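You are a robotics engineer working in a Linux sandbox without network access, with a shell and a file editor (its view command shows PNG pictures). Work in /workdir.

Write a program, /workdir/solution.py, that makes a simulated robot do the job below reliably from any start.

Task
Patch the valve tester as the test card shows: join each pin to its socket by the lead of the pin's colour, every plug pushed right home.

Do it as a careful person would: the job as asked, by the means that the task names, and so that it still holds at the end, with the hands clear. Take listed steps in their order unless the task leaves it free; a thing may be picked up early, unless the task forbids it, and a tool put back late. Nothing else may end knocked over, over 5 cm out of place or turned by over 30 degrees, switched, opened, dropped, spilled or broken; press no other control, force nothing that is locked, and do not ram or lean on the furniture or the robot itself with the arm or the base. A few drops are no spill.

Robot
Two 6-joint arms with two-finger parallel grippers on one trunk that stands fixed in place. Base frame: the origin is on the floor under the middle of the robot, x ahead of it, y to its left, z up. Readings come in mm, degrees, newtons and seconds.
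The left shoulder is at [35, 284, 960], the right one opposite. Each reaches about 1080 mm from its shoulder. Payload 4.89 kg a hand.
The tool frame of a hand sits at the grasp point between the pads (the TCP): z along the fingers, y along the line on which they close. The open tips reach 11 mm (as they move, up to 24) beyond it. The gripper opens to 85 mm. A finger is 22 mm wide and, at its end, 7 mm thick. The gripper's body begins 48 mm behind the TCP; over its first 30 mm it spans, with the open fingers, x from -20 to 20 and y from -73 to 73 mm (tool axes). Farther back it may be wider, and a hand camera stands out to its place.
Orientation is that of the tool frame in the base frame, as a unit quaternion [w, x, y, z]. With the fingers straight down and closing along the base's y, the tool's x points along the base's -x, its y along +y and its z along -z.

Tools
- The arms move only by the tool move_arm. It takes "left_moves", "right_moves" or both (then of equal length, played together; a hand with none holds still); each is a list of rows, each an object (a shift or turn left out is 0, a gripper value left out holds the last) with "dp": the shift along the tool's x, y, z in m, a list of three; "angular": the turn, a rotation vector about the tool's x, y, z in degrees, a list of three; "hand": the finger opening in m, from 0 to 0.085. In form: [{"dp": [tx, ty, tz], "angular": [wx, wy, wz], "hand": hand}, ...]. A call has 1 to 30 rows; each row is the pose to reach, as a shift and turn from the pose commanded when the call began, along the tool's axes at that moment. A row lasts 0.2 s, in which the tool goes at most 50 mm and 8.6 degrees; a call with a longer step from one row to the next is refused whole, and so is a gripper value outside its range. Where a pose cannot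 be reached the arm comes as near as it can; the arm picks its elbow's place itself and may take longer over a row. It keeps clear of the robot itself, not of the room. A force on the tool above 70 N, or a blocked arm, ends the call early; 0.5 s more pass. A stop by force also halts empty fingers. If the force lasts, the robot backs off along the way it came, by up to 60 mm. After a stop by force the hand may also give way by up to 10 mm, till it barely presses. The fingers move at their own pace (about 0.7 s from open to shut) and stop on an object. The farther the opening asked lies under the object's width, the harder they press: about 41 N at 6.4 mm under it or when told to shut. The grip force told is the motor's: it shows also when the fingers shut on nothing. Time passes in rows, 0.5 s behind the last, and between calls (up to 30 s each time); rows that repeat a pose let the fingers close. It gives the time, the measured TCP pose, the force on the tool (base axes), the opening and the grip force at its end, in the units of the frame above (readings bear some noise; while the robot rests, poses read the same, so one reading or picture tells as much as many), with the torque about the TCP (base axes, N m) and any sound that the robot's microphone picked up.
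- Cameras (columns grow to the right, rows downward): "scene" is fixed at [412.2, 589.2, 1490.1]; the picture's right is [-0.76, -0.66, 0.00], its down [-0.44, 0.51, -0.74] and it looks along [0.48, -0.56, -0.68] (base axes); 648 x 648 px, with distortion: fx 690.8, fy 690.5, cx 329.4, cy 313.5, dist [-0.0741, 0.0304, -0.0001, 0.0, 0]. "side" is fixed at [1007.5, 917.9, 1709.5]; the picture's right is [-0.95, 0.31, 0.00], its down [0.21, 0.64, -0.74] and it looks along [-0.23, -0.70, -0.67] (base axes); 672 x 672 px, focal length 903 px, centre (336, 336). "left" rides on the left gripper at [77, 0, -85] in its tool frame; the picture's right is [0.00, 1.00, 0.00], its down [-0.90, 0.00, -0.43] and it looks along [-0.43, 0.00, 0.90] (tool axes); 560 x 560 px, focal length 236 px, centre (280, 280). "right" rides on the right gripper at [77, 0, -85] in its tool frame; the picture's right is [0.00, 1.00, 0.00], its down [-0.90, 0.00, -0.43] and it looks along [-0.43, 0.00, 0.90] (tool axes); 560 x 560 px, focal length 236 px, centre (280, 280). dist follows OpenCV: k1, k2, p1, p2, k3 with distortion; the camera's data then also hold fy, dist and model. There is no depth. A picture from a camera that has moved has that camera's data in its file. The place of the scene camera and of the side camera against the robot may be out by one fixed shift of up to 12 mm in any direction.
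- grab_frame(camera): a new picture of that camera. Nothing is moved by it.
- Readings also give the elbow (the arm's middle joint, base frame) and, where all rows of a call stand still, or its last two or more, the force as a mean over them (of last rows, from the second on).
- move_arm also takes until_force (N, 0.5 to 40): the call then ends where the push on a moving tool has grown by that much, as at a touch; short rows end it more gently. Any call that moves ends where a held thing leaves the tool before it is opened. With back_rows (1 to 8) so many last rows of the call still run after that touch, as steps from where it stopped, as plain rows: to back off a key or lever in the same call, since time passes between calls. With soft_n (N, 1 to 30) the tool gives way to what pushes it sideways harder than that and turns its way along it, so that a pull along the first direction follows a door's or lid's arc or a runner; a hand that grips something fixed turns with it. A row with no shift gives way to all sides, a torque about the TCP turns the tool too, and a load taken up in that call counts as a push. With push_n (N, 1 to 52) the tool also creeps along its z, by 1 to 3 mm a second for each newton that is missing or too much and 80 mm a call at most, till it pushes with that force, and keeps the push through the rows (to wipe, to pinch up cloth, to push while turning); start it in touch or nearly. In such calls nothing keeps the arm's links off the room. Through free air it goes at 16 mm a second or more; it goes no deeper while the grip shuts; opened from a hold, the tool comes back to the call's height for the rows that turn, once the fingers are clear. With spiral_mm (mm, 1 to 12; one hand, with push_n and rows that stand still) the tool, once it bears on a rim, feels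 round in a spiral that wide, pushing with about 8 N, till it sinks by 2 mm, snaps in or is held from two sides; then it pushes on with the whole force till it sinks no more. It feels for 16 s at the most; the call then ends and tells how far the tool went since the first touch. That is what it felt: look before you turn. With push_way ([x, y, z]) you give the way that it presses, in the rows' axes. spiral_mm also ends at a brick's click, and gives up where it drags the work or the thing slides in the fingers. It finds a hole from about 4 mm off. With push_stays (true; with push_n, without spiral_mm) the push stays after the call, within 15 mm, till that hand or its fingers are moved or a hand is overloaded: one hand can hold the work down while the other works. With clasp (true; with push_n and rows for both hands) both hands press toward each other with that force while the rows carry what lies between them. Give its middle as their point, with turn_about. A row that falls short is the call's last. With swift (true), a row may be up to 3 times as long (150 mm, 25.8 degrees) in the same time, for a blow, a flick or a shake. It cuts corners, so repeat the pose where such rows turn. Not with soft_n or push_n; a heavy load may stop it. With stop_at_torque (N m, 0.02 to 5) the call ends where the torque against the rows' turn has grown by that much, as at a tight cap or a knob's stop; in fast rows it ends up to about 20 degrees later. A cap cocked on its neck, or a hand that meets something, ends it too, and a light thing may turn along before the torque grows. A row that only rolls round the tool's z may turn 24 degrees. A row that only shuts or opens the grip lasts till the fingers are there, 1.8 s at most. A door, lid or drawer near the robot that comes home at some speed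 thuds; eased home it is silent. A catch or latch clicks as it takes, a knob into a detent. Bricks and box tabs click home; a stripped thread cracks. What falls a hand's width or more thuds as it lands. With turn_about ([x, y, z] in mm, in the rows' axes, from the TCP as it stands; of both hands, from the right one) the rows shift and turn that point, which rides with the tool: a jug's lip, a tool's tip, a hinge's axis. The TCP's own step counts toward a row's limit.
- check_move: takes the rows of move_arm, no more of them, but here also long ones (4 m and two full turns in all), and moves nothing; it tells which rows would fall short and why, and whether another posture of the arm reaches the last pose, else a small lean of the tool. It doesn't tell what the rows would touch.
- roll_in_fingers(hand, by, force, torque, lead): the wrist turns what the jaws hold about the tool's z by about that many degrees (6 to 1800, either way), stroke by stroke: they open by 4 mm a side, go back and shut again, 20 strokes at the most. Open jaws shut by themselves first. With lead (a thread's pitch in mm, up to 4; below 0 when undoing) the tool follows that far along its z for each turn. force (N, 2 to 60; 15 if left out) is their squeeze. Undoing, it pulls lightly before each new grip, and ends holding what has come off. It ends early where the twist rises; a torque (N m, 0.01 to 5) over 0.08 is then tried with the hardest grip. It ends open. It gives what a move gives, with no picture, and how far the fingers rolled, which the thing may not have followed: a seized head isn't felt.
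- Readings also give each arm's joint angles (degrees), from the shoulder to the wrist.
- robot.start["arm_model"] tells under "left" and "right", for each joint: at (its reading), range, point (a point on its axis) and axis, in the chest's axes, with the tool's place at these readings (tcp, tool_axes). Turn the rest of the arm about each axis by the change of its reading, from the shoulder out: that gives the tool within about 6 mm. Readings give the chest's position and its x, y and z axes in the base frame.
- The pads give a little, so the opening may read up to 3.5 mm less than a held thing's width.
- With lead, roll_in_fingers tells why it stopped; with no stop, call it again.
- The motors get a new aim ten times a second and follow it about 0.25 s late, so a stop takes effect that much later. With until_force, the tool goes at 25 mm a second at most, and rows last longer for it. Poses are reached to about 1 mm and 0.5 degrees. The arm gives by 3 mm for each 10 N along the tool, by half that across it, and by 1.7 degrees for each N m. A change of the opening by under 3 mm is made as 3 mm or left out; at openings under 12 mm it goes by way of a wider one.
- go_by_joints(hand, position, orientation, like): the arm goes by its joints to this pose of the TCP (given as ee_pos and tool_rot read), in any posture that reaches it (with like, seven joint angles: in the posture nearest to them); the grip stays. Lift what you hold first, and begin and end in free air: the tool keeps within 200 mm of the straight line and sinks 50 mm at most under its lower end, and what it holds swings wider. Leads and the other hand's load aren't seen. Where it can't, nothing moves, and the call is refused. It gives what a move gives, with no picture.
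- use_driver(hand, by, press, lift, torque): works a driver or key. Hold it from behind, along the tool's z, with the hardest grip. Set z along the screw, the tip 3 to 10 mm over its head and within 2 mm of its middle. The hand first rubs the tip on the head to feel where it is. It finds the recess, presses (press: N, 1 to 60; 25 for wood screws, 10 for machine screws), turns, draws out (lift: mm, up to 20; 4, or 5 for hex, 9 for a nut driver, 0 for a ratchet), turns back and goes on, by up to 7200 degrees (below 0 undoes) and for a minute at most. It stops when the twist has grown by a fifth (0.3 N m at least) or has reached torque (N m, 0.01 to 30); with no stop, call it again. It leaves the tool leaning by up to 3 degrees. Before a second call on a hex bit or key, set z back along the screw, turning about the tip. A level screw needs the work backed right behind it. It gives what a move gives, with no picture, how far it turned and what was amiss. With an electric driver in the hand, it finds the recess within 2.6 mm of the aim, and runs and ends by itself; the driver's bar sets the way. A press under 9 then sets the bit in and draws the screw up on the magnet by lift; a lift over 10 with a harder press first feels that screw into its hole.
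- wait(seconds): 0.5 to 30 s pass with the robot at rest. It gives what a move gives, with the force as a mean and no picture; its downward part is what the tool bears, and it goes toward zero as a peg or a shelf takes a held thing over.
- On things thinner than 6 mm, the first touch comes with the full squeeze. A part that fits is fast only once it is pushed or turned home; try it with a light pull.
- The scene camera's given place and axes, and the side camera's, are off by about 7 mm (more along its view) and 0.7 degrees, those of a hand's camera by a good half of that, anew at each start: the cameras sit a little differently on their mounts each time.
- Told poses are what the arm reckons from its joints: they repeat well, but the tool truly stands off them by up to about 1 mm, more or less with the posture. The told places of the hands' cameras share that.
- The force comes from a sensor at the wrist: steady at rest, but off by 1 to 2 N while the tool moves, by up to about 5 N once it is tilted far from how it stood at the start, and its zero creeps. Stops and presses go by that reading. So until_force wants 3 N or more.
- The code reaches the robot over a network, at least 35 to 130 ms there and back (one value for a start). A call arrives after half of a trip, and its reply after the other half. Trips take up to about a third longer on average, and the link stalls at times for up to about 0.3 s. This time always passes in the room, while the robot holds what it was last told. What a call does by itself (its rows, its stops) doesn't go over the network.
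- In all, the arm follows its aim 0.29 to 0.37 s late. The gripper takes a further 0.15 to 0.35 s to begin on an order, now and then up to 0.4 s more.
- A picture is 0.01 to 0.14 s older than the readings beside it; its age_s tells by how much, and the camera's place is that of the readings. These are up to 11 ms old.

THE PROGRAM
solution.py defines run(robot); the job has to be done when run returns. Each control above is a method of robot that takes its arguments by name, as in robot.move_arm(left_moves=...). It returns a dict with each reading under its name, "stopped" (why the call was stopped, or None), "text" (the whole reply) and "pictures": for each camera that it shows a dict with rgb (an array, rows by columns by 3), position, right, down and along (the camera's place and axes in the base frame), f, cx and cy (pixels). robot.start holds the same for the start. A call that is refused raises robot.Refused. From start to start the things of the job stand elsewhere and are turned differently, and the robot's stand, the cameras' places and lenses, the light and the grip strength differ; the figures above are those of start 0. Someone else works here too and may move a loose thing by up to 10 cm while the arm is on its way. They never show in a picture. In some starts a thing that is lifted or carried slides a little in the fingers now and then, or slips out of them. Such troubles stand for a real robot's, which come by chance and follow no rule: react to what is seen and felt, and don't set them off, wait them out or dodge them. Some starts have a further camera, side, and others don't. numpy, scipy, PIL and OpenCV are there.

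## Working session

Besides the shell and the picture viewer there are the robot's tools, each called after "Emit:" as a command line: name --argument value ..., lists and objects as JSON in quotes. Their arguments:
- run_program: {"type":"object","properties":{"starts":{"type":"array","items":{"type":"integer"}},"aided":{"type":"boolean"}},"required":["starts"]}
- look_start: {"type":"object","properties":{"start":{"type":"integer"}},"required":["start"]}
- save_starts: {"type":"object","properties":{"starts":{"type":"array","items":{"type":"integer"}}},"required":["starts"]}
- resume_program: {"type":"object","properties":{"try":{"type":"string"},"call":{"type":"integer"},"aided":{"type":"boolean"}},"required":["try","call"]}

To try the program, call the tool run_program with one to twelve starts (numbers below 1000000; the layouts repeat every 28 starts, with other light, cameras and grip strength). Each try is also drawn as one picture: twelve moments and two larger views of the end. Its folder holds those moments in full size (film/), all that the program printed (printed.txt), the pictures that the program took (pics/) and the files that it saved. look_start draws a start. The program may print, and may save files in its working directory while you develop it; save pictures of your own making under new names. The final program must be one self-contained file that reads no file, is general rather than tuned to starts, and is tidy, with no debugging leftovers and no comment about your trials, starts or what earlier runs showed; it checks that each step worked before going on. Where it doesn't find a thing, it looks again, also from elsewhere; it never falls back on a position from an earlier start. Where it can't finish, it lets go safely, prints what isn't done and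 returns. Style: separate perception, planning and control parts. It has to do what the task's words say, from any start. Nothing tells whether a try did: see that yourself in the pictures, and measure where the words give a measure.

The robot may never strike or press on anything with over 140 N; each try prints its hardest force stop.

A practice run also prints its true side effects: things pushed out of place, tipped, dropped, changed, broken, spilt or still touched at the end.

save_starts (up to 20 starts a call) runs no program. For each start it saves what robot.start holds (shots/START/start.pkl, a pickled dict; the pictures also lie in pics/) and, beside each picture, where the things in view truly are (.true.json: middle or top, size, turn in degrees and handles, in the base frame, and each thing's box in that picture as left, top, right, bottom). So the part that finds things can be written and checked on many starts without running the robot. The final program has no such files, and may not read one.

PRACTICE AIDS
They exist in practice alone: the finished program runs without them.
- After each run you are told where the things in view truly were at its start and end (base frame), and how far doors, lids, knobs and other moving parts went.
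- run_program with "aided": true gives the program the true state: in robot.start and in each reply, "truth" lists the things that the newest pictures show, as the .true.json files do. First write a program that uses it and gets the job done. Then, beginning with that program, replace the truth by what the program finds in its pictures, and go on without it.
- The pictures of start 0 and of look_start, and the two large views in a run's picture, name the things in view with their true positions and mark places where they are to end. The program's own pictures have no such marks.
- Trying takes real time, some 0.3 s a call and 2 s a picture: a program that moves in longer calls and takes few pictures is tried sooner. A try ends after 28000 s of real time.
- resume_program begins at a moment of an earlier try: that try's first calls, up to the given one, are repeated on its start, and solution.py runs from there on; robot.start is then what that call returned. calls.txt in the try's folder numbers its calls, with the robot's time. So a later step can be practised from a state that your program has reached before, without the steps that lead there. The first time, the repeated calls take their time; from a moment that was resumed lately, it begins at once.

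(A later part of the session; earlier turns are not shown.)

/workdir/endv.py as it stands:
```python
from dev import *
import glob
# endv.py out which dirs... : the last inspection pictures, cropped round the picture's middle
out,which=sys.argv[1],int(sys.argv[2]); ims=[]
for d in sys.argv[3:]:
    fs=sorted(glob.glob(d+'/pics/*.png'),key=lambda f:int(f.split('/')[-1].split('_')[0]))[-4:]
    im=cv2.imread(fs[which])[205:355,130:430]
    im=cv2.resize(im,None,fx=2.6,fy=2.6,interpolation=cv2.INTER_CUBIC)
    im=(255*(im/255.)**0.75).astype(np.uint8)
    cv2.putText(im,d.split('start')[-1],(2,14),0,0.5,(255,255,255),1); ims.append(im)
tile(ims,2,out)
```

View /workdir/v/a.png

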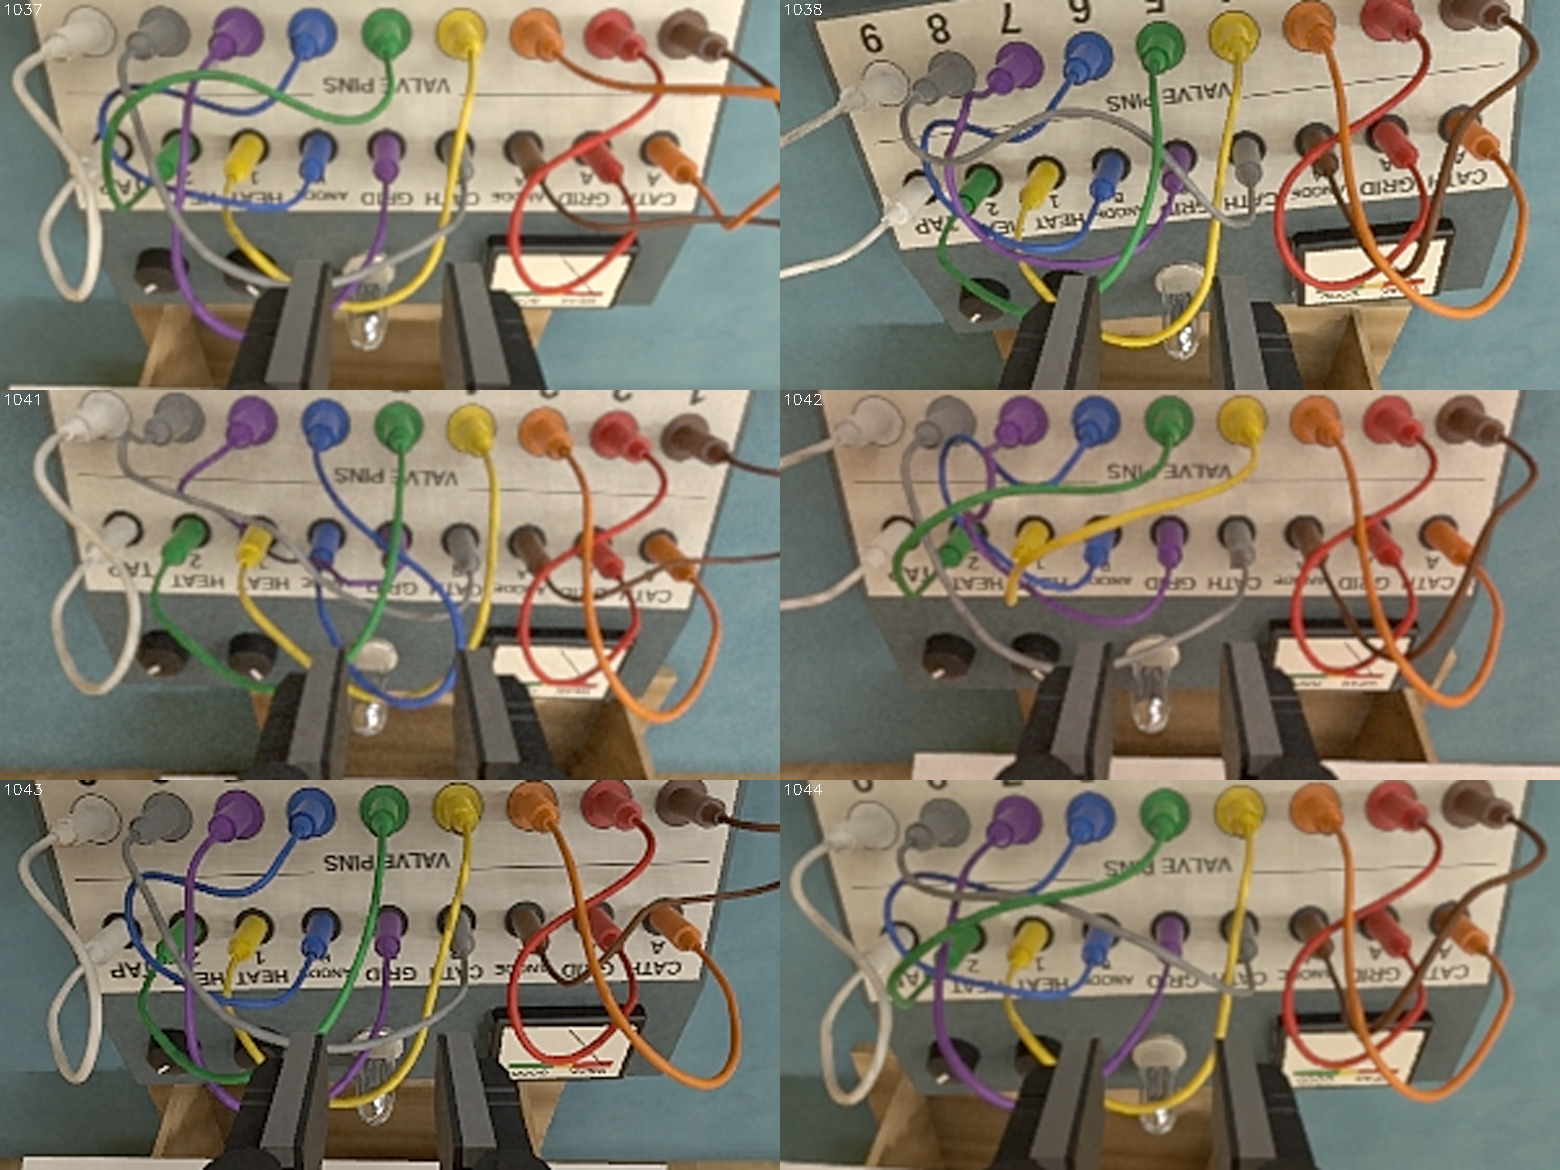

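View /workdir/v/b.png

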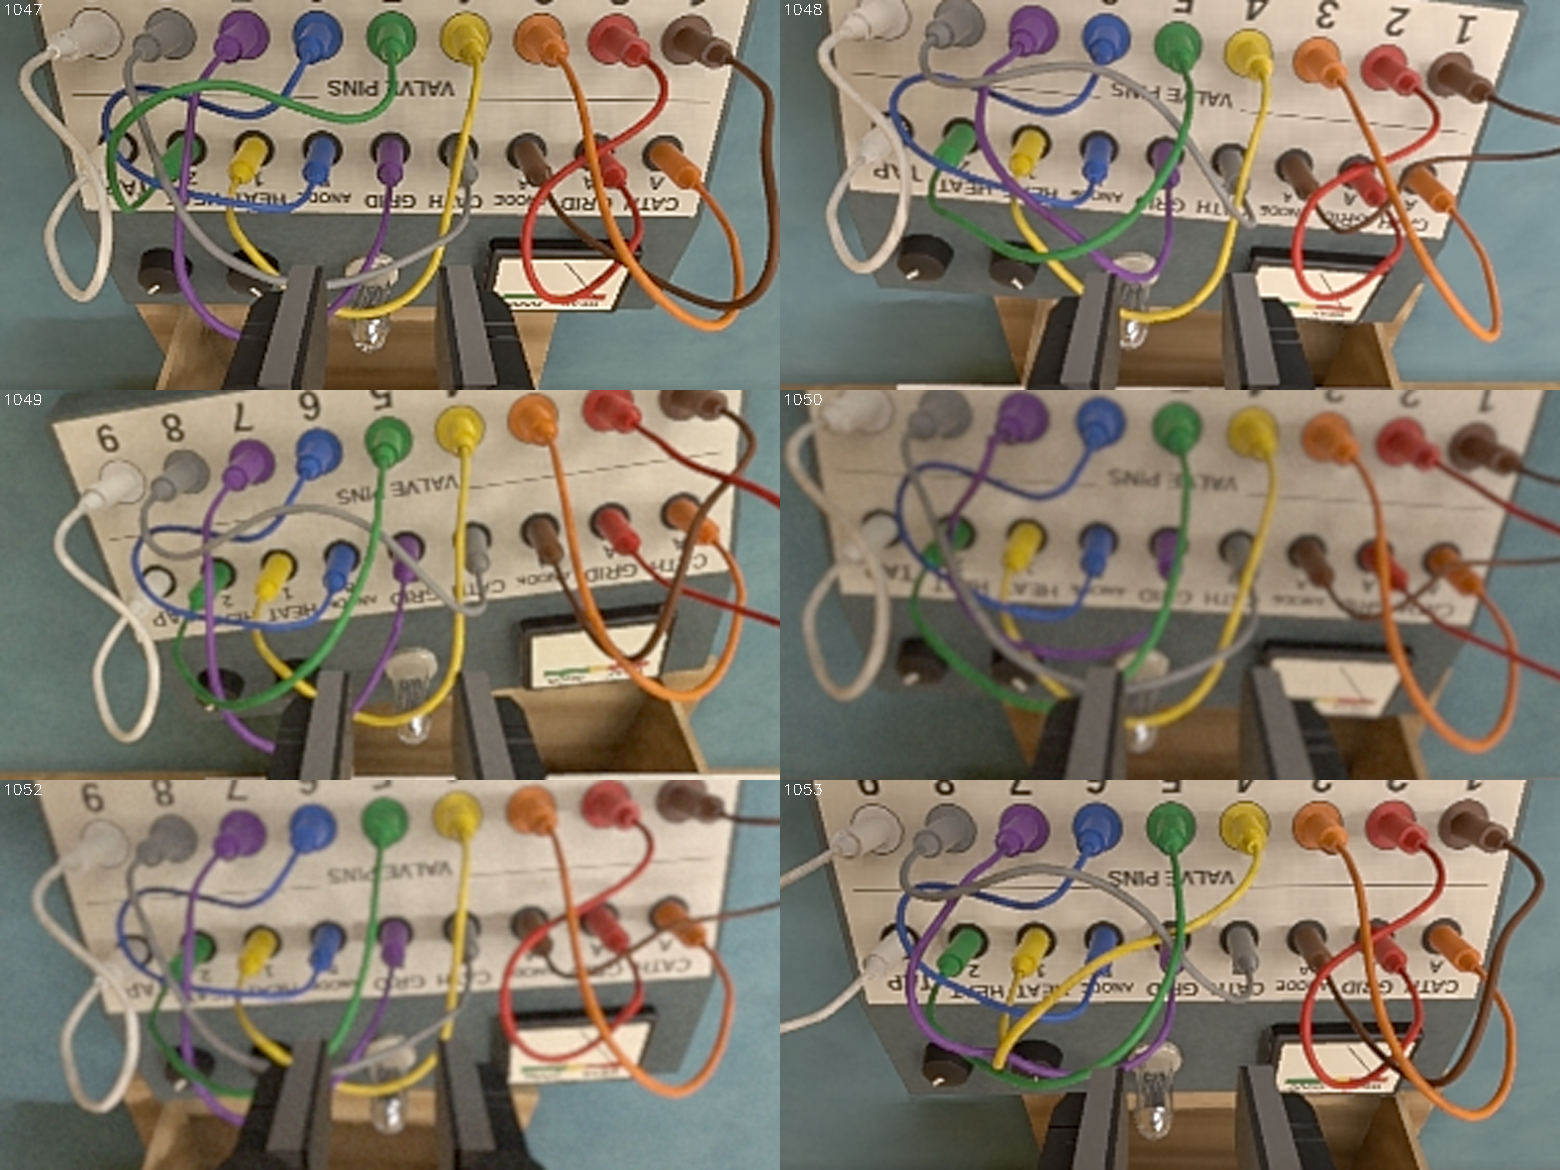

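Emit:
run_program --starts '[1036,1039,1040,1045,1046,1051,1054,1055,1057,1060,1061,1063]'

```text
start 1036: the program ran to its end; ended at 1515 s after 644 calls; force stops 0; side effects: none; picture: runs/024_start1036/film.png
truly, at the start (base frame, mm): brown test lead middle [720.0, 314.0, 743.0]; brown test plug middle [706.0, 228.0, 746.0], turned 2.0 degrees; brown test plug middle [740.0, 229.0, 746.0], turned 2.0 degrees; red test lead middle [865.0, -332.0, 743.0]; red test plug middle [848.0, -247.0, 746.0], turned 0.0 degrees; red test plug middle [882.0, -247.0, 746.0], turned 0.0 degrees; orange test lead middle [932.0, 292.0, 743.0]; orange test plug middle [915.0, 206.0, 746.0], turned 0.0 degrees; orange test plug middle [949.0, 206.0, 746.0], turned 0.0 degrees; yellow test lead middle [693.0, -333.0, 743.0]; yellow test plug middle [700.0, -246.0, 746.0], turned -16.0 degrees; yellow test plug middle [733.0, -256.0, 746.0], turned -16.0 degrees; green test lead middle [790.0, 344.0, 743.0]; green test plug middle [773.0, 258.0, 746.0], turned 0.0 degrees; green test plug middle [807.0, 258.0, 746.0], turned 0.0 degrees; blue test lead middle [964.0, -373.0, 743.0]
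truly, at the end (base frame, mm): brown test lead middle [804.0, 103.0, 860.0]; brown test plug middle [848.0, 45.0, 811.0], turned -180.0 degrees; brown test plug middle [804.0, 118.0, 792.0], turned -177.0 degrees; red test lead middle [806.0, 60.0, 874.0]; red test plug middle [800.0, 85.0, 792.0], turned 6.0 degrees; red test plug middle [852.0, 79.0, 811.0], turned -67.0 degrees; orange test lead middle [808.0, 79.0, 882.0]; orange test plug middle [856.0, 112.0, 811.0], turned -180.0 degrees; orange test plug middle [796.0, 51.0, 792.0], turned 174.0 degrees; yellow test lead middle [778.0, -40.0, 873.0]; yellow test plug middle [792.0, 17.0, 792.0], turned -41.0 degrees; yellow test plug middle [832.0, -90.0, 811.0], turned 104.0 degrees; green test lead middle [773.0, -71.0, 867.0]; green test plug middle [829.0, -124.0, 811.0], turned -46.0 degrees; green test plug middle [788.0, -17.0, 792.0], turned -134.0 degrees; blue test lead middle [788.0, -81.0, 853.0]
All nine leads are patched.

start 1039: the program ran to its end; ended at 1519 s after 639 calls; force stops 0; side effects: none; picture: runs/024_start1039/film.png
truly, at the start (base frame, mm): brown test lead middle [676.0, 240.0, 743.0]; brown test plug middle [651.0, 156.0, 746.0], turned -5.0 degrees; brown test plug middle [684.0, 153.0, 746.0], turned -5.0 degrees; red test lead middle [815.0, -432.0, 743.0]; red test plug middle [798.0, -347.0, 746.0], turned 0.0 degrees; red test plug middle [832.0, -347.0, 746.0], turned 0.0 degrees; orange test lead middle [875.0, 212.0, 743.0]; orange test plug middle [865.0, 126.0, 746.0], turned 5.0 degrees; orange test plug middle [899.0, 129.0, 746.0], turned 5.0 degrees; yellow test lead middle [689.0, -391.0, 743.0]; yellow test plug middle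 [655.0, -311.0, 746.0], turned 12.0 degrees; yellow test plug middle [689.0, -304.0, 746.0], turned 12.0 degrees; green test lead middle [650.0, 72.0, 743.0]; green test plug middle [637.0, -14.0, 746.0], turned 3.0 degrees; green test plug middle [671.0, -12.0, 746.0], turned 3.0 degrees; blue test lead middle [940.0, -451.0, 743.0]
truly, at the end (base frame, mm): brown test lead middle [774.0, -12.0, 846.0]; brown test plug middle [758.0, 0.0, 792.0], turned -106.0 degrees; brown test plug middle [811.0, -68.0, 811.0], turned 99.0 degrees; red test lead middle [754.0, -24.0, 880.0]; red test plug middle [811.0, -34.0, 811.0], turned -118.0 degrees; red test plug middle [758.0, -34.0, 792.0], turned 61.0 degrees; orange test lead middle [773.0, -46.0, 881.0]; orange test plug middle [811.0, 0.0, 811.0], turned 136.0 degrees; orange test plug middle [759.0, -68.0, 792.0], turned -172.0 degrees; yellow test lead middle [782.0, -141.0, 875.0]; yellow test plug middle [813.0, -204.0, 811.0], turned 104.0 degrees; yellow test plug middle [759.0, -102.0, 792.0], turned 22.0 degrees; green test lead middle [781.0, -176.0, 876.0]; green test plug middle [760.0, -136.0, 792.0], turned -151.0 degrees; green test plug middle [814.0, -238.0, 811.0], turned -96.0 degrees; blue test lead middle [767.0, -199.0, 847.0]
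All nine leads are patched.

start 1040: the program ran to its end; ended at 1529 s after 642 calls; force stops 0; side effects: none; picture: runs/024_start1040/film.png
truly, at the start (base frame, mm): brown test lead middle [692.0, 194.0, 743.0]; brown test plug middle [658.0, 113.0, 746.0], turned -11.0 degrees; brown test plug middle [692.0, 107.0, 746.0], turned -11.0 degrees; red test lead middle [811.0, -358.0, 743.0]; red test plug middle [798.0, -272.0, 746.0], turned -3.0 degrees; red test plug middle [832.0, -273.0, 746.0], turned -3.0 degrees; orange test lead middle [887.0, 294.0, 743.0]; orange test plug middle [869.0, 209.0, 746.0], turned -1.0 degrees; orange test plug middle [903.0, 208.0, 746.0], turned -1.0 degrees; yellow test lead middle [641.0, -216.0, 743.0]; yellow test plug middle [647.0, -129.0, 746.0], turned -15.0 degrees; yellow test plug middle [679.0, -137.0, 746.0], turned -15.0 degrees; green test lead middle [760.0, 327.0, 743.0]; green test plug middle [725.0, 248.0, 746.0], turned -13.0 degrees; green test plug middle [758.0, 240.0, 746.0], turned -13.0 degrees; blue test lead middle [891.0, -330.0, 743.0]
truly, at the end (base frame, mm): brown test lead middle [811.0, 98.0, 865.0]; brown test plug middle [854.0, 55.0, 811.0], turned -169.0 degrees; brown test plug middle [803.0, 124.0, 792.0], turned -176.0 degrees; red test lead middle [812.0, 64.0, 872.0]; red test plug middle [802.0, 90.0, 792.0], turned 20.0 degrees; red test plug middle [855.0, 89.0, 811.0], turned -71.0 degrees; orange test lead middle [811.0, 86.0, 882.0]; orange test plug middle [856.0, 123.0, 811.0], turned -171.0 degrees; orange test plug middle [802.0, 56.0, 792.0], turned 177.0 degrees; yellow test lead middle [795.0, -30.0, 876.0]; yellow test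 plug middle [801.0, 22.0, 792.0], turned -47.0 degrees; yellow test plug middle [851.0, -81.0, 811.0], turned 117.0 degrees; green test lead middle [790.0, -68.0, 865.0]; green test plug middle [850.0, -115.0, 811.0], turned -44.0 degrees; green test plug middle [800.0, -12.0, 792.0], turned -127.0 degrees; blue test lead middle [807.0, -77.0, 851.0]
All nine leads are patched.

start 1045: the program ran to its end; ended at 1508 s after 638 calls; force stops 0; side effects: none; picture: runs/024_start1045/film.png
truly, at the start (base frame, mm): brown test lead middle [698.0, 208.0, 743.0]; brown test plug middle [645.0, 139.0, 746.0], turned -26.0 degrees; brown test plug middle [676.0, 124.0, 746.0], turned -26.0 degrees; red test lead middle [815.0, -382.0, 743.0]; red test plug middle [798.0, -297.0, 746.0], turned 0.0 degrees; red test plug middle [832.0, -297.0, 746.0], turned 0.0 degrees; orange test lead middle [882.0, 242.0, 743.0]; orange test plug middle [865.0, 156.0, 746.0], turned 0.0 degrees; orange test plug middle [899.0, 156.0, 746.0], turned 0.0 degrees; yellow test lead middle [671.0, -249.0, 743.0]; yellow test plug middle [643.0, -167.0, 746.0], turned 8.0 degrees; yellow test plug middle [677.0, -162.0, 746.0], turned 8.0 degrees; green test lead middle [745.0, 242.0, 744.0]; green test plug middle [728.0, 157.0, 746.0], turned -5.0 degrees; green test plug middle [761.0, 156.0, 746.0], turned 0.0 degrees; blue test lead middle [942.0, -423.0, 743.0]
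truly, at the end (base frame, mm): brown test lead middle [769.0, 18.0, 879.0]; brown test plug middle [821.0, -7.0, 811.0], turned 156.0 degrees; brown test plug middle [766.0, 59.0, 792.0], turned -174.0 degrees; red test lead middle [779.0, 2.0, 874.0]; red test plug middle [767.0, 25.0, 792.0], turned 23.0 degrees; red test plug middle [820.0, 27.0, 811.0], turned -64.0 degrees; orange test lead middle [780.0, 17.0, 882.0]; orange test plug middle [819.0, 61.0, 811.0], turned 157.0 degrees; orange test plug middle [769.0, -9.0, 792.0], turned 180.0 degrees; yellow test lead middle [792.0, -82.0, 876.0]; yellow test plug middle [826.0, -143.0, 811.0], turned 103.0 degrees; yellow test plug middle [770.0, -43.0, 792.0], turned 18.0 degrees; green test lead middle [766.0, -133.0, 872.0]; green test plug middle [828.0, -177.0, 811.0], turned -43.0 degrees; green test plug middle [771.0, -77.0, 792.0], turned -165.0 degrees; blue test lead middle [781.0, -137.0, 856.0]
All nine leads are patched.

start 1046: the program ran to its end; ended at 1555 s after 670 calls; force stops 0; side effects: none; picture: runs/024_start1046/film.png
truly, at the start (base frame, mm): brown test lead middle [668.0, 134.0, 743.0]; brown test plug middle [658.0, 47.0, 746.0], turned 5.0 degrees; brown test plug middle [692.0, 50.0, 746.0], turned 5.0 degrees; red test lead middle [828.0, -487.0, 743.0]; red test plug middle [797.0, -401.0, 746.0], turned 9.0 degrees; red test plug middle [832.0, -404.0, 746.0], turned 10.0 degrees; orange test lead middle [882.0, 142.0, 743.0]; orange test plug middle [865.0, 56.0, 746.0], turned 0.0 degrees; orange test plug middle [899.0, 56.0, 746.0], turned 0.0 degrees; yellow test lead middle [659.0, -440.0, 743.0]; yellow test plug middle [644.0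, -355.0, 746.0], turned -2.0 degrees; yellow test plug middle [678.0, -356.0, 746.0], turned -2.0 degrees; green test lead middle [743.0, 130.0, 743.0]; green test plug middle [726.0, 45.0, 746.0], turned 0.0 degrees; green test plug middle [760.0, 45.0, 746.0], turned 0.0 degrees; blue test lead middle [867.0, -525.0, 744.0]
truly, at the end (base frame, mm): brown test lead middle [758.0, -105.0, 863.0]; brown test plug middle [808.0, -115.0, 811.0], turned 129.0 degrees; brown test plug middle [755.0, -47.0, 792.0], turned -173.0 degrees; red test lead middle [762.0, -106.0, 866.0]; red test plug middle [755.0, -81.0, 792.0], turned 151.0 degrees; red test plug middle [808.0, -81.0, 811.0], turned 105.0 degrees; orange test lead middle [768.0, -93.0, 880.0]; orange test plug middle [808.0, -47.0, 811.0], turned 133.0 degrees; orange test plug middle [755.0, -115.0, 792.0], turned -177.0 degrees; yellow test lead middle [780.0, -193.0, 876.0]; yellow test plug middle [809.0, -251.0, 811.0], turned 87.0 degrees; yellow test plug middle [756.0, -149.0, 792.0], turned 14.0 degrees; green test lead middle [769.0, -229.0, 880.0]; green test plug middle [756.0, -183.0, 792.0], turned -147.0 degrees; green test plug middle [809.0, -285.0, 811.0], turned -105.0 degrees; blue test lead middle [766.0, -244.0, 855.0]
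red lead: the fingers missed the plug
All nine leads are patched.

start 1051: the program ran to its end; ended at 1527 s after 640 calls; force stops 0; side effects: none; picture: runs/024_start1051/film.png
truly, at the start (base frame, mm): brown test lead middle [690.0, 244.0, 743.0]; brown test plug middle [656.0, 164.0, 746.0], turned -11.0 degrees; brown test plug middle [690.0, 157.0, 746.0], turned -11.0 degrees; red test lead middle [815.0, -382.0, 743.0]; red test plug middle [798.0, -296.0, 746.0], turned 0.0 degrees; red test plug middle [832.0, -297.0, 746.0], turned 0.0 degrees; orange test lead middle [877.0, 227.0, 743.0]; orange test plug middle [865.0, 141.0, 746.0], turned 4.0 degrees; orange test plug middle [899.0, 143.0, 746.0], turned 4.0 degrees; yellow test lead middle [627.0, -332.0, 743.0]; yellow test plug middle [649.0, -247.0, 746.0], turned -26.0 degrees; yellow test plug middle [680.0, -262.0, 746.0], turned -26.0 degrees; green test lead middle [686.0, 154.0, 745.0]; green test plug middle [662.0, 70.0, 746.0], turned -1.0 degrees; green test plug middle [696.0, 69.0, 746.0], turned -1.0 degrees; blue test lead middle [890.0, -378.0, 743.0]
truly, at the end (base frame, mm): brown test lead middle [780.0, 52.0, 845.0]; brown test plug middle [765.0, 65.0, 792.0], turned -107.0 degrees; brown test plug middle [817.0, -3.0, 811.0], turned 114.0 degrees; red test lead middle [775.0, 7.0, 874.0]; red test plug middle [765.0, 31.0, 792.0], turned 24.0 degrees; red test plug middle [818.0, 31.0, 811.0], turned -67.0 degrees; orange test lead middle [777.0, 22.0, 882.0]; orange test plug middle [818.0, 65.0, 811.0], turned 154.0 degrees; orange test plug middle [765.0, -3.0, 792.0], turned 178.0 degrees; yellow test lead middle [758.0, -103.0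, 868.0]; yellow test plug middle [764.0, -37.0, 792.0], turned -38.0 degrees; yellow test plug middle [816.0, -139.0, 811.0], turned 125.0 degrees; green test lead middle [772.0, -114.0, 879.0]; green test plug middle [764.0, -71.0, 792.0], turned -129.0 degrees; green test plug middle [816.0, -173.0, 811.0], turned -111.0 degrees; blue test lead middle [771.0, -135.0, 854.0]
All nine leads are patched.

start 1054: the program ran to its end; ended at 1452 s after 650 calls; force stops 0; side effects: none; picture: runs/024_start1054/film.png
truly, at the start (base frame, mm): brown test lead middle [659.0, 132.0, 743.0]; brown test plug middle [629.0, 50.0, 746.0], turned -9.0 degrees; brown test plug middle [663.0, 45.0, 746.0], turned -9.0 degrees; red test lead middle [822.0, -429.0, 743.0]; red test plug middle [799.0, -345.0, 746.0], turned 4.0 degrees; red test plug middle [833.0, -343.0, 746.0], turned 4.0 degrees; orange test lead middle [879.0, 206.0, 743.0]; orange test plug middle [865.0, 120.0, 746.0], turned 2.0 degrees; orange test plug middle [899.0, 121.0, 746.0], turned 2.0 degrees; yellow test lead middle [688.0, -488.0, 743.0]; yellow test plug middle [656.0, -407.0, 746.0], turned 10.0 degrees; yellow test plug middle [689.0, -401.0, 746.0], turned 10.0 degrees; green test lead middle [732.0, 235.0, 743.0]; green test plug middle [718.0, 149.0, 746.0], turned 2.0 degrees; green test plug middle [752.0, 150.0, 746.0], turned 2.0 degrees; blue test lead middle [945.0, -437.0, 743.0]
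truly, at the end (base frame, mm): brown test lead middle [731.0, -35.0, 878.0]; brown test plug middle [786.0, -53.0, 811.0], turned 141.0 degrees; brown test plug middle [725.0, 9.0, 792.0], turned -177.0 degrees; red test lead middle [742.0, -48.0, 874.0]; red test plug middle [729.0, -25.0, 792.0], turned 22.0 degrees; red test plug middle [782.0, -19.0, 811.0], turned -59.0 degrees; orange test lead middle [744.0, -35.0, 881.0]; orange test plug middle [778.0, 15.0, 811.0], turned 142.0 degrees; orange test plug middle [733.0, -59.0, 792.0], turned -177.0 degrees; yellow test lead middle [770.0, -133.0, 873.0]; yellow test plug middle [801.0, -188.0, 811.0], turned 87.0 degrees; yellow test plug middle [737.0, -93.0, 792.0], turned 24.0 degrees; green test lead middle [765.0, -164.0, 877.0]; green test plug middle [741.0, -126.0, 792.0], turned -147.0 degrees; green test plug middle [805.0, -221.0, 811.0], turned -96.0 degrees; blue test lead middle [757.0, -187.0, 851.0]
All nine leads are patched.

start 1055: the program ran to its end; ended at 1664 s after 721 calls; force stops 0; side effects: none; picture: runs/024_start1055/film.png
truly, at the start (base frame, mm): brown test lead middle [733.0, 127.0, 745.0]; brown test plug middle [698.0, 48.0, 746.0], turned -16.0 degrees; brown test plug middle [730.0, 39.0, 746.0], turned -16.0 degrees; red test lead middle [868.0, -404.0, 743.0]; red test plug middle [850.0, -318.0, 746.0], turned 0.0 degrees; red test plug middle [884.0, -318.0, 746.0], turned 0.0 degrees; orange test lead middle [932.0, 242.0, 743.0]; orange test plug middle [915.0, 156.0, 746.0], turned 0.0 degrees; orange test plug middle [949.0, 156.0, 746.0], turned 0.0 degrees; yellow test lead middle [723.0, -423.0, 743.0]; yellow test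 plug middle [698.0, -339.0, 746.0], turned 6.0 degrees; yellow test plug middle [733.0, -336.0, 746.0], turned 5.0 degrees; green test lead middle [680.0, 210.0, 743.0]; green test plug middle [697.0, 124.0, 746.0], turned 23.0 degrees; green test plug middle [729.0, 138.0, 746.0], turned 23.0 degrees; blue test lead middle [949.0, -427.0, 743.0]
truly, at the end (base frame, mm): brown test lead middle [846.0, 39.0, 866.0]; brown test plug middle [884.0, -7.0, 811.0], turned 161.0 degrees; brown test plug middle [839.0, 67.0, 792.0], turned 168.0 degrees; red test lead middle [842.0, 8.0, 874.0]; red test plug middle [835.0, 33.0, 792.0], turned 25.0 degrees; red test plug middle [888.0, 27.0, 811.0], turned -92.0 degrees; orange test lead middle [845.0, 26.0, 882.0]; orange test plug middle [891.0, 61.0, 811.0], turned 151.0 degrees; orange test plug middle [831.0, -1.0, 792.0], turned -176.0 degrees; yellow test lead middle [817.0, -88.0, 876.0]; yellow test plug middle [828.0, -35.0, 792.0], turned -33.0 degrees; yellow test plug middle [868.0, -142.0, 811.0], turned 120.0 degrees; green test lead middle [808.0, -124.0, 869.0]; green test plug middle [865.0, -176.0, 811.0], turned -48.0 degrees; green test plug middle [824.0, -68.0, 792.0], turned -166.0 degrees; blue test lead middle [825.0, -130.0, 846.0]
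purple lead: the fingers missed the plug
grey lead: the hanging plug does not keep still
grey lead: a move ended early (stopped in row 17 (right hand): the held thing left the tool; the commanded pose is now the measured one)
yellow lead: the fingers missed the plug
All nine leads are patched.

start 1057: the program ran to its end; ended at 1505 s after 644 calls; force stops 0; side effects: none; picture: runs/024_start1057/film.png
truly, at the start (base frame, mm): brown test lead middle [701.0, 92.0, 743.0]; brown test plug middle [643.0, 27.0, 746.0], turned -30.0 degrees; brown test plug middle [673.0, 10.0, 746.0], turned -30.0 degrees; red test lead middle [801.0, -502.0, 743.0]; red test plug middle [798.0, -415.0, 746.0], turned -9.0 degrees; red test plug middle [831.0, -420.0, 746.0], turned -9.0 degrees; orange test lead middle [882.0, 142.0, 743.0]; orange test plug middle [865.0, 56.0, 746.0], turned 0.0 degrees; orange test plug middle [899.0, 56.0, 746.0], turned 0.0 degrees; yellow test lead middle [690.0, -502.0, 743.0]; yellow test plug middle [655.0, -422.0, 746.0], turned 13.0 degrees; yellow test plug middle [688.0, -414.0, 746.0], turned 13.0 degrees; green test lead middle [744.0, 142.0, 743.0]; green test plug middle [727.0, 56.0, 746.0], turned 0.0 degrees; green test plug middle [761.0, 56.0, 746.0], turned 0.0 degrees; blue test lead middle [942.0, -482.0, 743.0]
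truly, at the end (base frame, mm): brown test lead middle [781.0, -70.0, 879.0]; brown test plug middle [830.0, -102.0, 811.0], turned 132.0 degrees; brown test plug middle [787.0, -28.0, 792.0], turned 166.0 degrees; red test lead middle [790.0, -86.0, 874.0]; red test plug middle [783.0, -62.0, 792.0], turned 17.0 degrees; red test plug middle [835.0, -68.0, 811.0], turned -73.0 degrees; orange test lead middle [794.0, -75.0, 881.0]; orange test plug middle [839.0, -35.0, 811.0], turned 127.0 degrees; orange test plug middle [778.0, -95.0, 792.0], turned 175.0 degrees; yellow test lead middle [793.0, -177.0, 874.0]; yellow test plug middle [812.0, -237.0, 811.0], turned 76.0 degrees; yellow test plug middle [774.0, -129.0, 792.0], turned 7.0 degrees; green test lead middle [754.0, -217.0, 873.0]; green test plug middle [808.0, -271.0, 811.0], turned -55.0 degrees; green test plug middle [769.0, -163.0, 792.0], turned 164.0 degrees; blue test lead middle [764.0, -184.0, 879.0]
All nine leads are patched.

start 1060: the program ran to its end; ended at 1516 s after 644 calls; force stops 0; side effects: none; picture: runs/024_start1060/film.png
truly, at the start (base frame, mm): brown test lead middle [627.0, 297.0, 743.0]; brown test plug middle [642.0, 212.0, 746.0], turned 21.0 degrees; brown test plug middle [674.0, 224.0, 746.0], turned 21.0 degrees; red test lead middle [728.0, -221.0, 743.0]; red test plug middle [687.0, -146.0, 746.0], turned -3.0 degrees; red test plug middle [721.0, -147.0, 746.0], turned -3.0 degrees; orange test lead middle [876.0, 312.0, 743.0]; orange test plug middle [867.0, 226.0, 746.0], turned 5.0 degrees; orange test plug middle [900.0, 229.0, 746.0], turned 5.0 degrees; yellow test lead middle [690.0, -376.0, 743.0]; yellow test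 plug middle [651.0, -298.0, 746.0], turned 15.0 degrees; yellow test plug middle [684.0, -289.0, 746.0], turned 15.0 degrees; green test lead middle [753.0, 317.0, 743.0]; green test plug middle [729.0, 234.0, 746.0], turned -5.0 degrees; green test plug middle [762.0, 231.0, 746.0], turned -5.0 degrees; blue test lead middle [888.0, -363.0, 743.0]
truly, at the end (base frame, mm): brown test lead middle [804.0, 66.0, 881.0]; brown test plug middle [853.0, 35.0, 811.0], turned 172.0 degrees; brown test plug middle [798.0, 101.0, 792.0], turned -168.0 degrees; red test lead middle [820.0, 55.0, 875.0]; red test plug middle [799.0, 67.0, 792.0], turned 72.0 degrees; red test plug middle [852.0, 69.0, 811.0], turned -32.0 degrees; orange test lead middle [788.0, 74.0, 872.0]; orange test plug middle [801.0, 33.0, 792.0], turned -103.0 degrees; orange test plug middle [851.0, 103.0, 811.0], turned 142.0 degrees; yellow test lead middle [799.0, -63.0, 871.0]; yellow test plug middle [802.0, -1.0, 792.0], turned -67.0 degrees; yellow test plug middle [859.0, -101.0, 811.0], turned 143.0 degrees; green test lead middle [812.0, -78.0, 878.0]; green test plug middle [803.0, -35.0, 792.0], turned -108.0 degrees; green test plug middle [860.0, -135.0, 811.0], turned -100.0 degrees; blue test lead middle [812.0, -99.0, 854.0]
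All nine leads are patched.

start 1061: the program ran to its end; ended at 1502 s after 644 calls; force stops 0; side effects: none; picture: runs/024_start1061/film.png
truly, at the start (base frame, mm): brown test lead middle [742.0, 202.0, 745.0]; brown test plug middle [702.0, 129.0, 746.0], turned -23.0 degrees; brown test plug middle [733.0, 115.0, 746.0], turned -23.0 degrees; red test lead middle [860.0, -322.0, 743.0]; red test plug middle [845.0, -236.0, 746.0], turned -1.0 degrees; red test plug middle [879.0, -237.0, 746.0], turned -1.0 degrees; orange test lead middle [932.0, 292.0, 743.0]; orange test plug middle [915.0, 206.0, 746.0], turned 0.0 degrees; orange test plug middle [949.0, 206.0, 746.0], turned 0.0 degrees; yellow test lead middle [686.0, -248.0, 743.0]; yellow test plug middle [686.0, -161.0, 746.0], turned -11.0 degrees; yellow test plug middle [719.0, -168.0, 746.0], turned -11.0 degrees; green test lead middle [708.0, 289.0, 743.0]; green test plug middle [690.0, 204.0, 746.0], turned -1.0 degrees; green test plug middle [724.0, 203.0, 746.0], turned -1.0 degrees; blue test lead middle [1043.0, -320.0, 743.0]
truly, at the end (base frame, mm): brown test lead middle [838.0, 104.0, 855.0]; brown test plug middle [874.0, 57.0, 811.0], turned 179.0 degrees; brown test plug middle [825.0, 128.0, 792.0], turned -150.0 degrees; red test lead middle [831.0, 69.0, 873.0]; red test plug middle [823.0, 94.0, 792.0], turned 31.0 degrees; red test plug middle [875.0, 91.0, 811.0], turned -90.0 degrees; orange test lead middle [812.0, 104.0, 870.0]; orange test plug middle [821.0, 60.0, 792.0], turned -116.0 degrees; orange test plug middle [877.0, 125.0, 811.0], turned 144.0 degrees; yellow test lead middle [843.0, -17.0, 872.0]; yellow test plug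 middle [867.0, -79.0, 811.0], turned 98.0 degrees; yellow test plug middle [819.0, 26.0, 792.0], turned -13.0 degrees; green test lead middle [824.0, -53.0, 879.0]; green test plug middle [818.0, -8.0, 792.0], turned -111.0 degrees; green test plug middle [865.0, -113.0, 811.0], turned -106.0 degrees; blue test lead middle [821.0, -73.0, 852.0]
All nine leads are patched.

start 1063: the program ran to its end; ended at 1508 s after 672 calls; force stops 0; side effects: none; picture: runs/024_start1063/film.png
truly, at the start (base frame, mm): brown test lead middle [697.0, 161.0, 743.0]; brown test plug middle [687.0, 74.0, 746.0], turned 4.0 degrees; brown test plug middle [721.0, 77.0, 746.0], turned 4.0 degrees; red test lead middle [870.0, -491.0, 743.0]; red test plug middle [847.0, -406.0, 746.0], turned 4.0 degrees; red test plug middle [881.0, -404.0, 746.0], turned 4.0 degrees; orange test lead middle [932.0, 142.0, 743.0]; orange test plug middle [915.0, 56.0, 746.0], turned 0.0 degrees; orange test plug middle [949.0, 56.0, 746.0], turned 0.0 degrees; yellow test lead middle [684.0, -394.0, 743.0]; yellow test plug middle [701.0, -309.0, 746.0], turned -23.0 degrees; yellow test plug middle [733.0, -322.0, 746.0], turned -23.0 degrees; green test lead middle [776.0, 175.0, 743.0]; green test plug middle [764.0, 89.0, 746.0], turned 4.0 degrees; green test plug middle [798.0, 91.0, 746.0], turned 4.0 degrees; blue test lead middle [933.0, -500.0, 743.0]
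truly, at the end (base frame, mm): brown test lead middle [822.0, -91.0, 879.0]; brown test plug middle [876.0, -110.0, 811.0], turned 163.0 degrees; brown test plug middle [815.0, -49.0, 792.0], turned -164.0 degrees; red test lead middle [832.0, -104.0, 875.0]; red test plug middle [820.0, -83.0, 792.0], turned 26.0 degrees; red test plug middle [872.0, -76.0, 811.0], turned -57.0 degrees; orange test lead middle [813.0, -81.0, 878.0]; orange test plug middle [824.0, -116.0, 792.0], turned -104.0 degrees; orange test plug middle [868.0, -42.0, 811.0], turned 129.0 degrees; yellow test lead middle [859.0, -179.0, 840.0]; yellow test plug middle [894.0, -244.0, 811.0], turned 102.0 degrees; yellow test plug middle [829.0, -150.0, 792.0], turned 23.0 degrees; green test lead middle [839.0, -238.0, 866.0]; green test plug middle [899.0, -278.0, 811.0], turned -33.0 degrees; green test plug middle [833.0, -184.0, 792.0], turned -153.0 degrees; blue test lead middle [849.0, -244.0, 850.0]
All nine leads are patched.
```

```bash
cd /workdir && cmp solution.py runs/024_start1055/solution.py && echo same; python endv.py v/a.png 0 runs/024_start10{36,39,40,45,46,51}; python endv.py v/b.png 0 runs/024_start10{54,55,57,60,61,63}; for d in runs/024_*; do echo $d $(cat $d/printed.txt | tr '\n' ';'); done; grep -v "move_arm$\|grab_frame$\|wait$" runs/024_start1055/calls.txt | head -20
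```

```text
same
runs/024_start1036 All nine leads are patched.;
runs/024_start1039 All nine leads are patched.;
runs/024_start1040 All nine leads are patched.;
runs/024_start1045 All nine leads are patched.;
runs/024_start1046 red lead: the fingers missed the plug;All nine leads are patched.;
runs/024_start1051 All nine leads are patched.;
runs/024_start1054 All nine leads are patched.;
runs/024_start1055 purple lead: the fingers missed the plug;grey lead: the hanging plug does not keep still;grey lead: a move ended early (stopped in row 17 (right hand): the held thing left the tool; the commanded pose is now the measured one);yellow lead: the fingers missed the plug;All nine leads are patched.;
runs/024_start1057 All nine leads are patched.;
runs/024_start1060 All nine leads are patched.;
runs/024_start1061 All nine leads are patched.;
runs/024_start1063 All nine leads are patched.;
```

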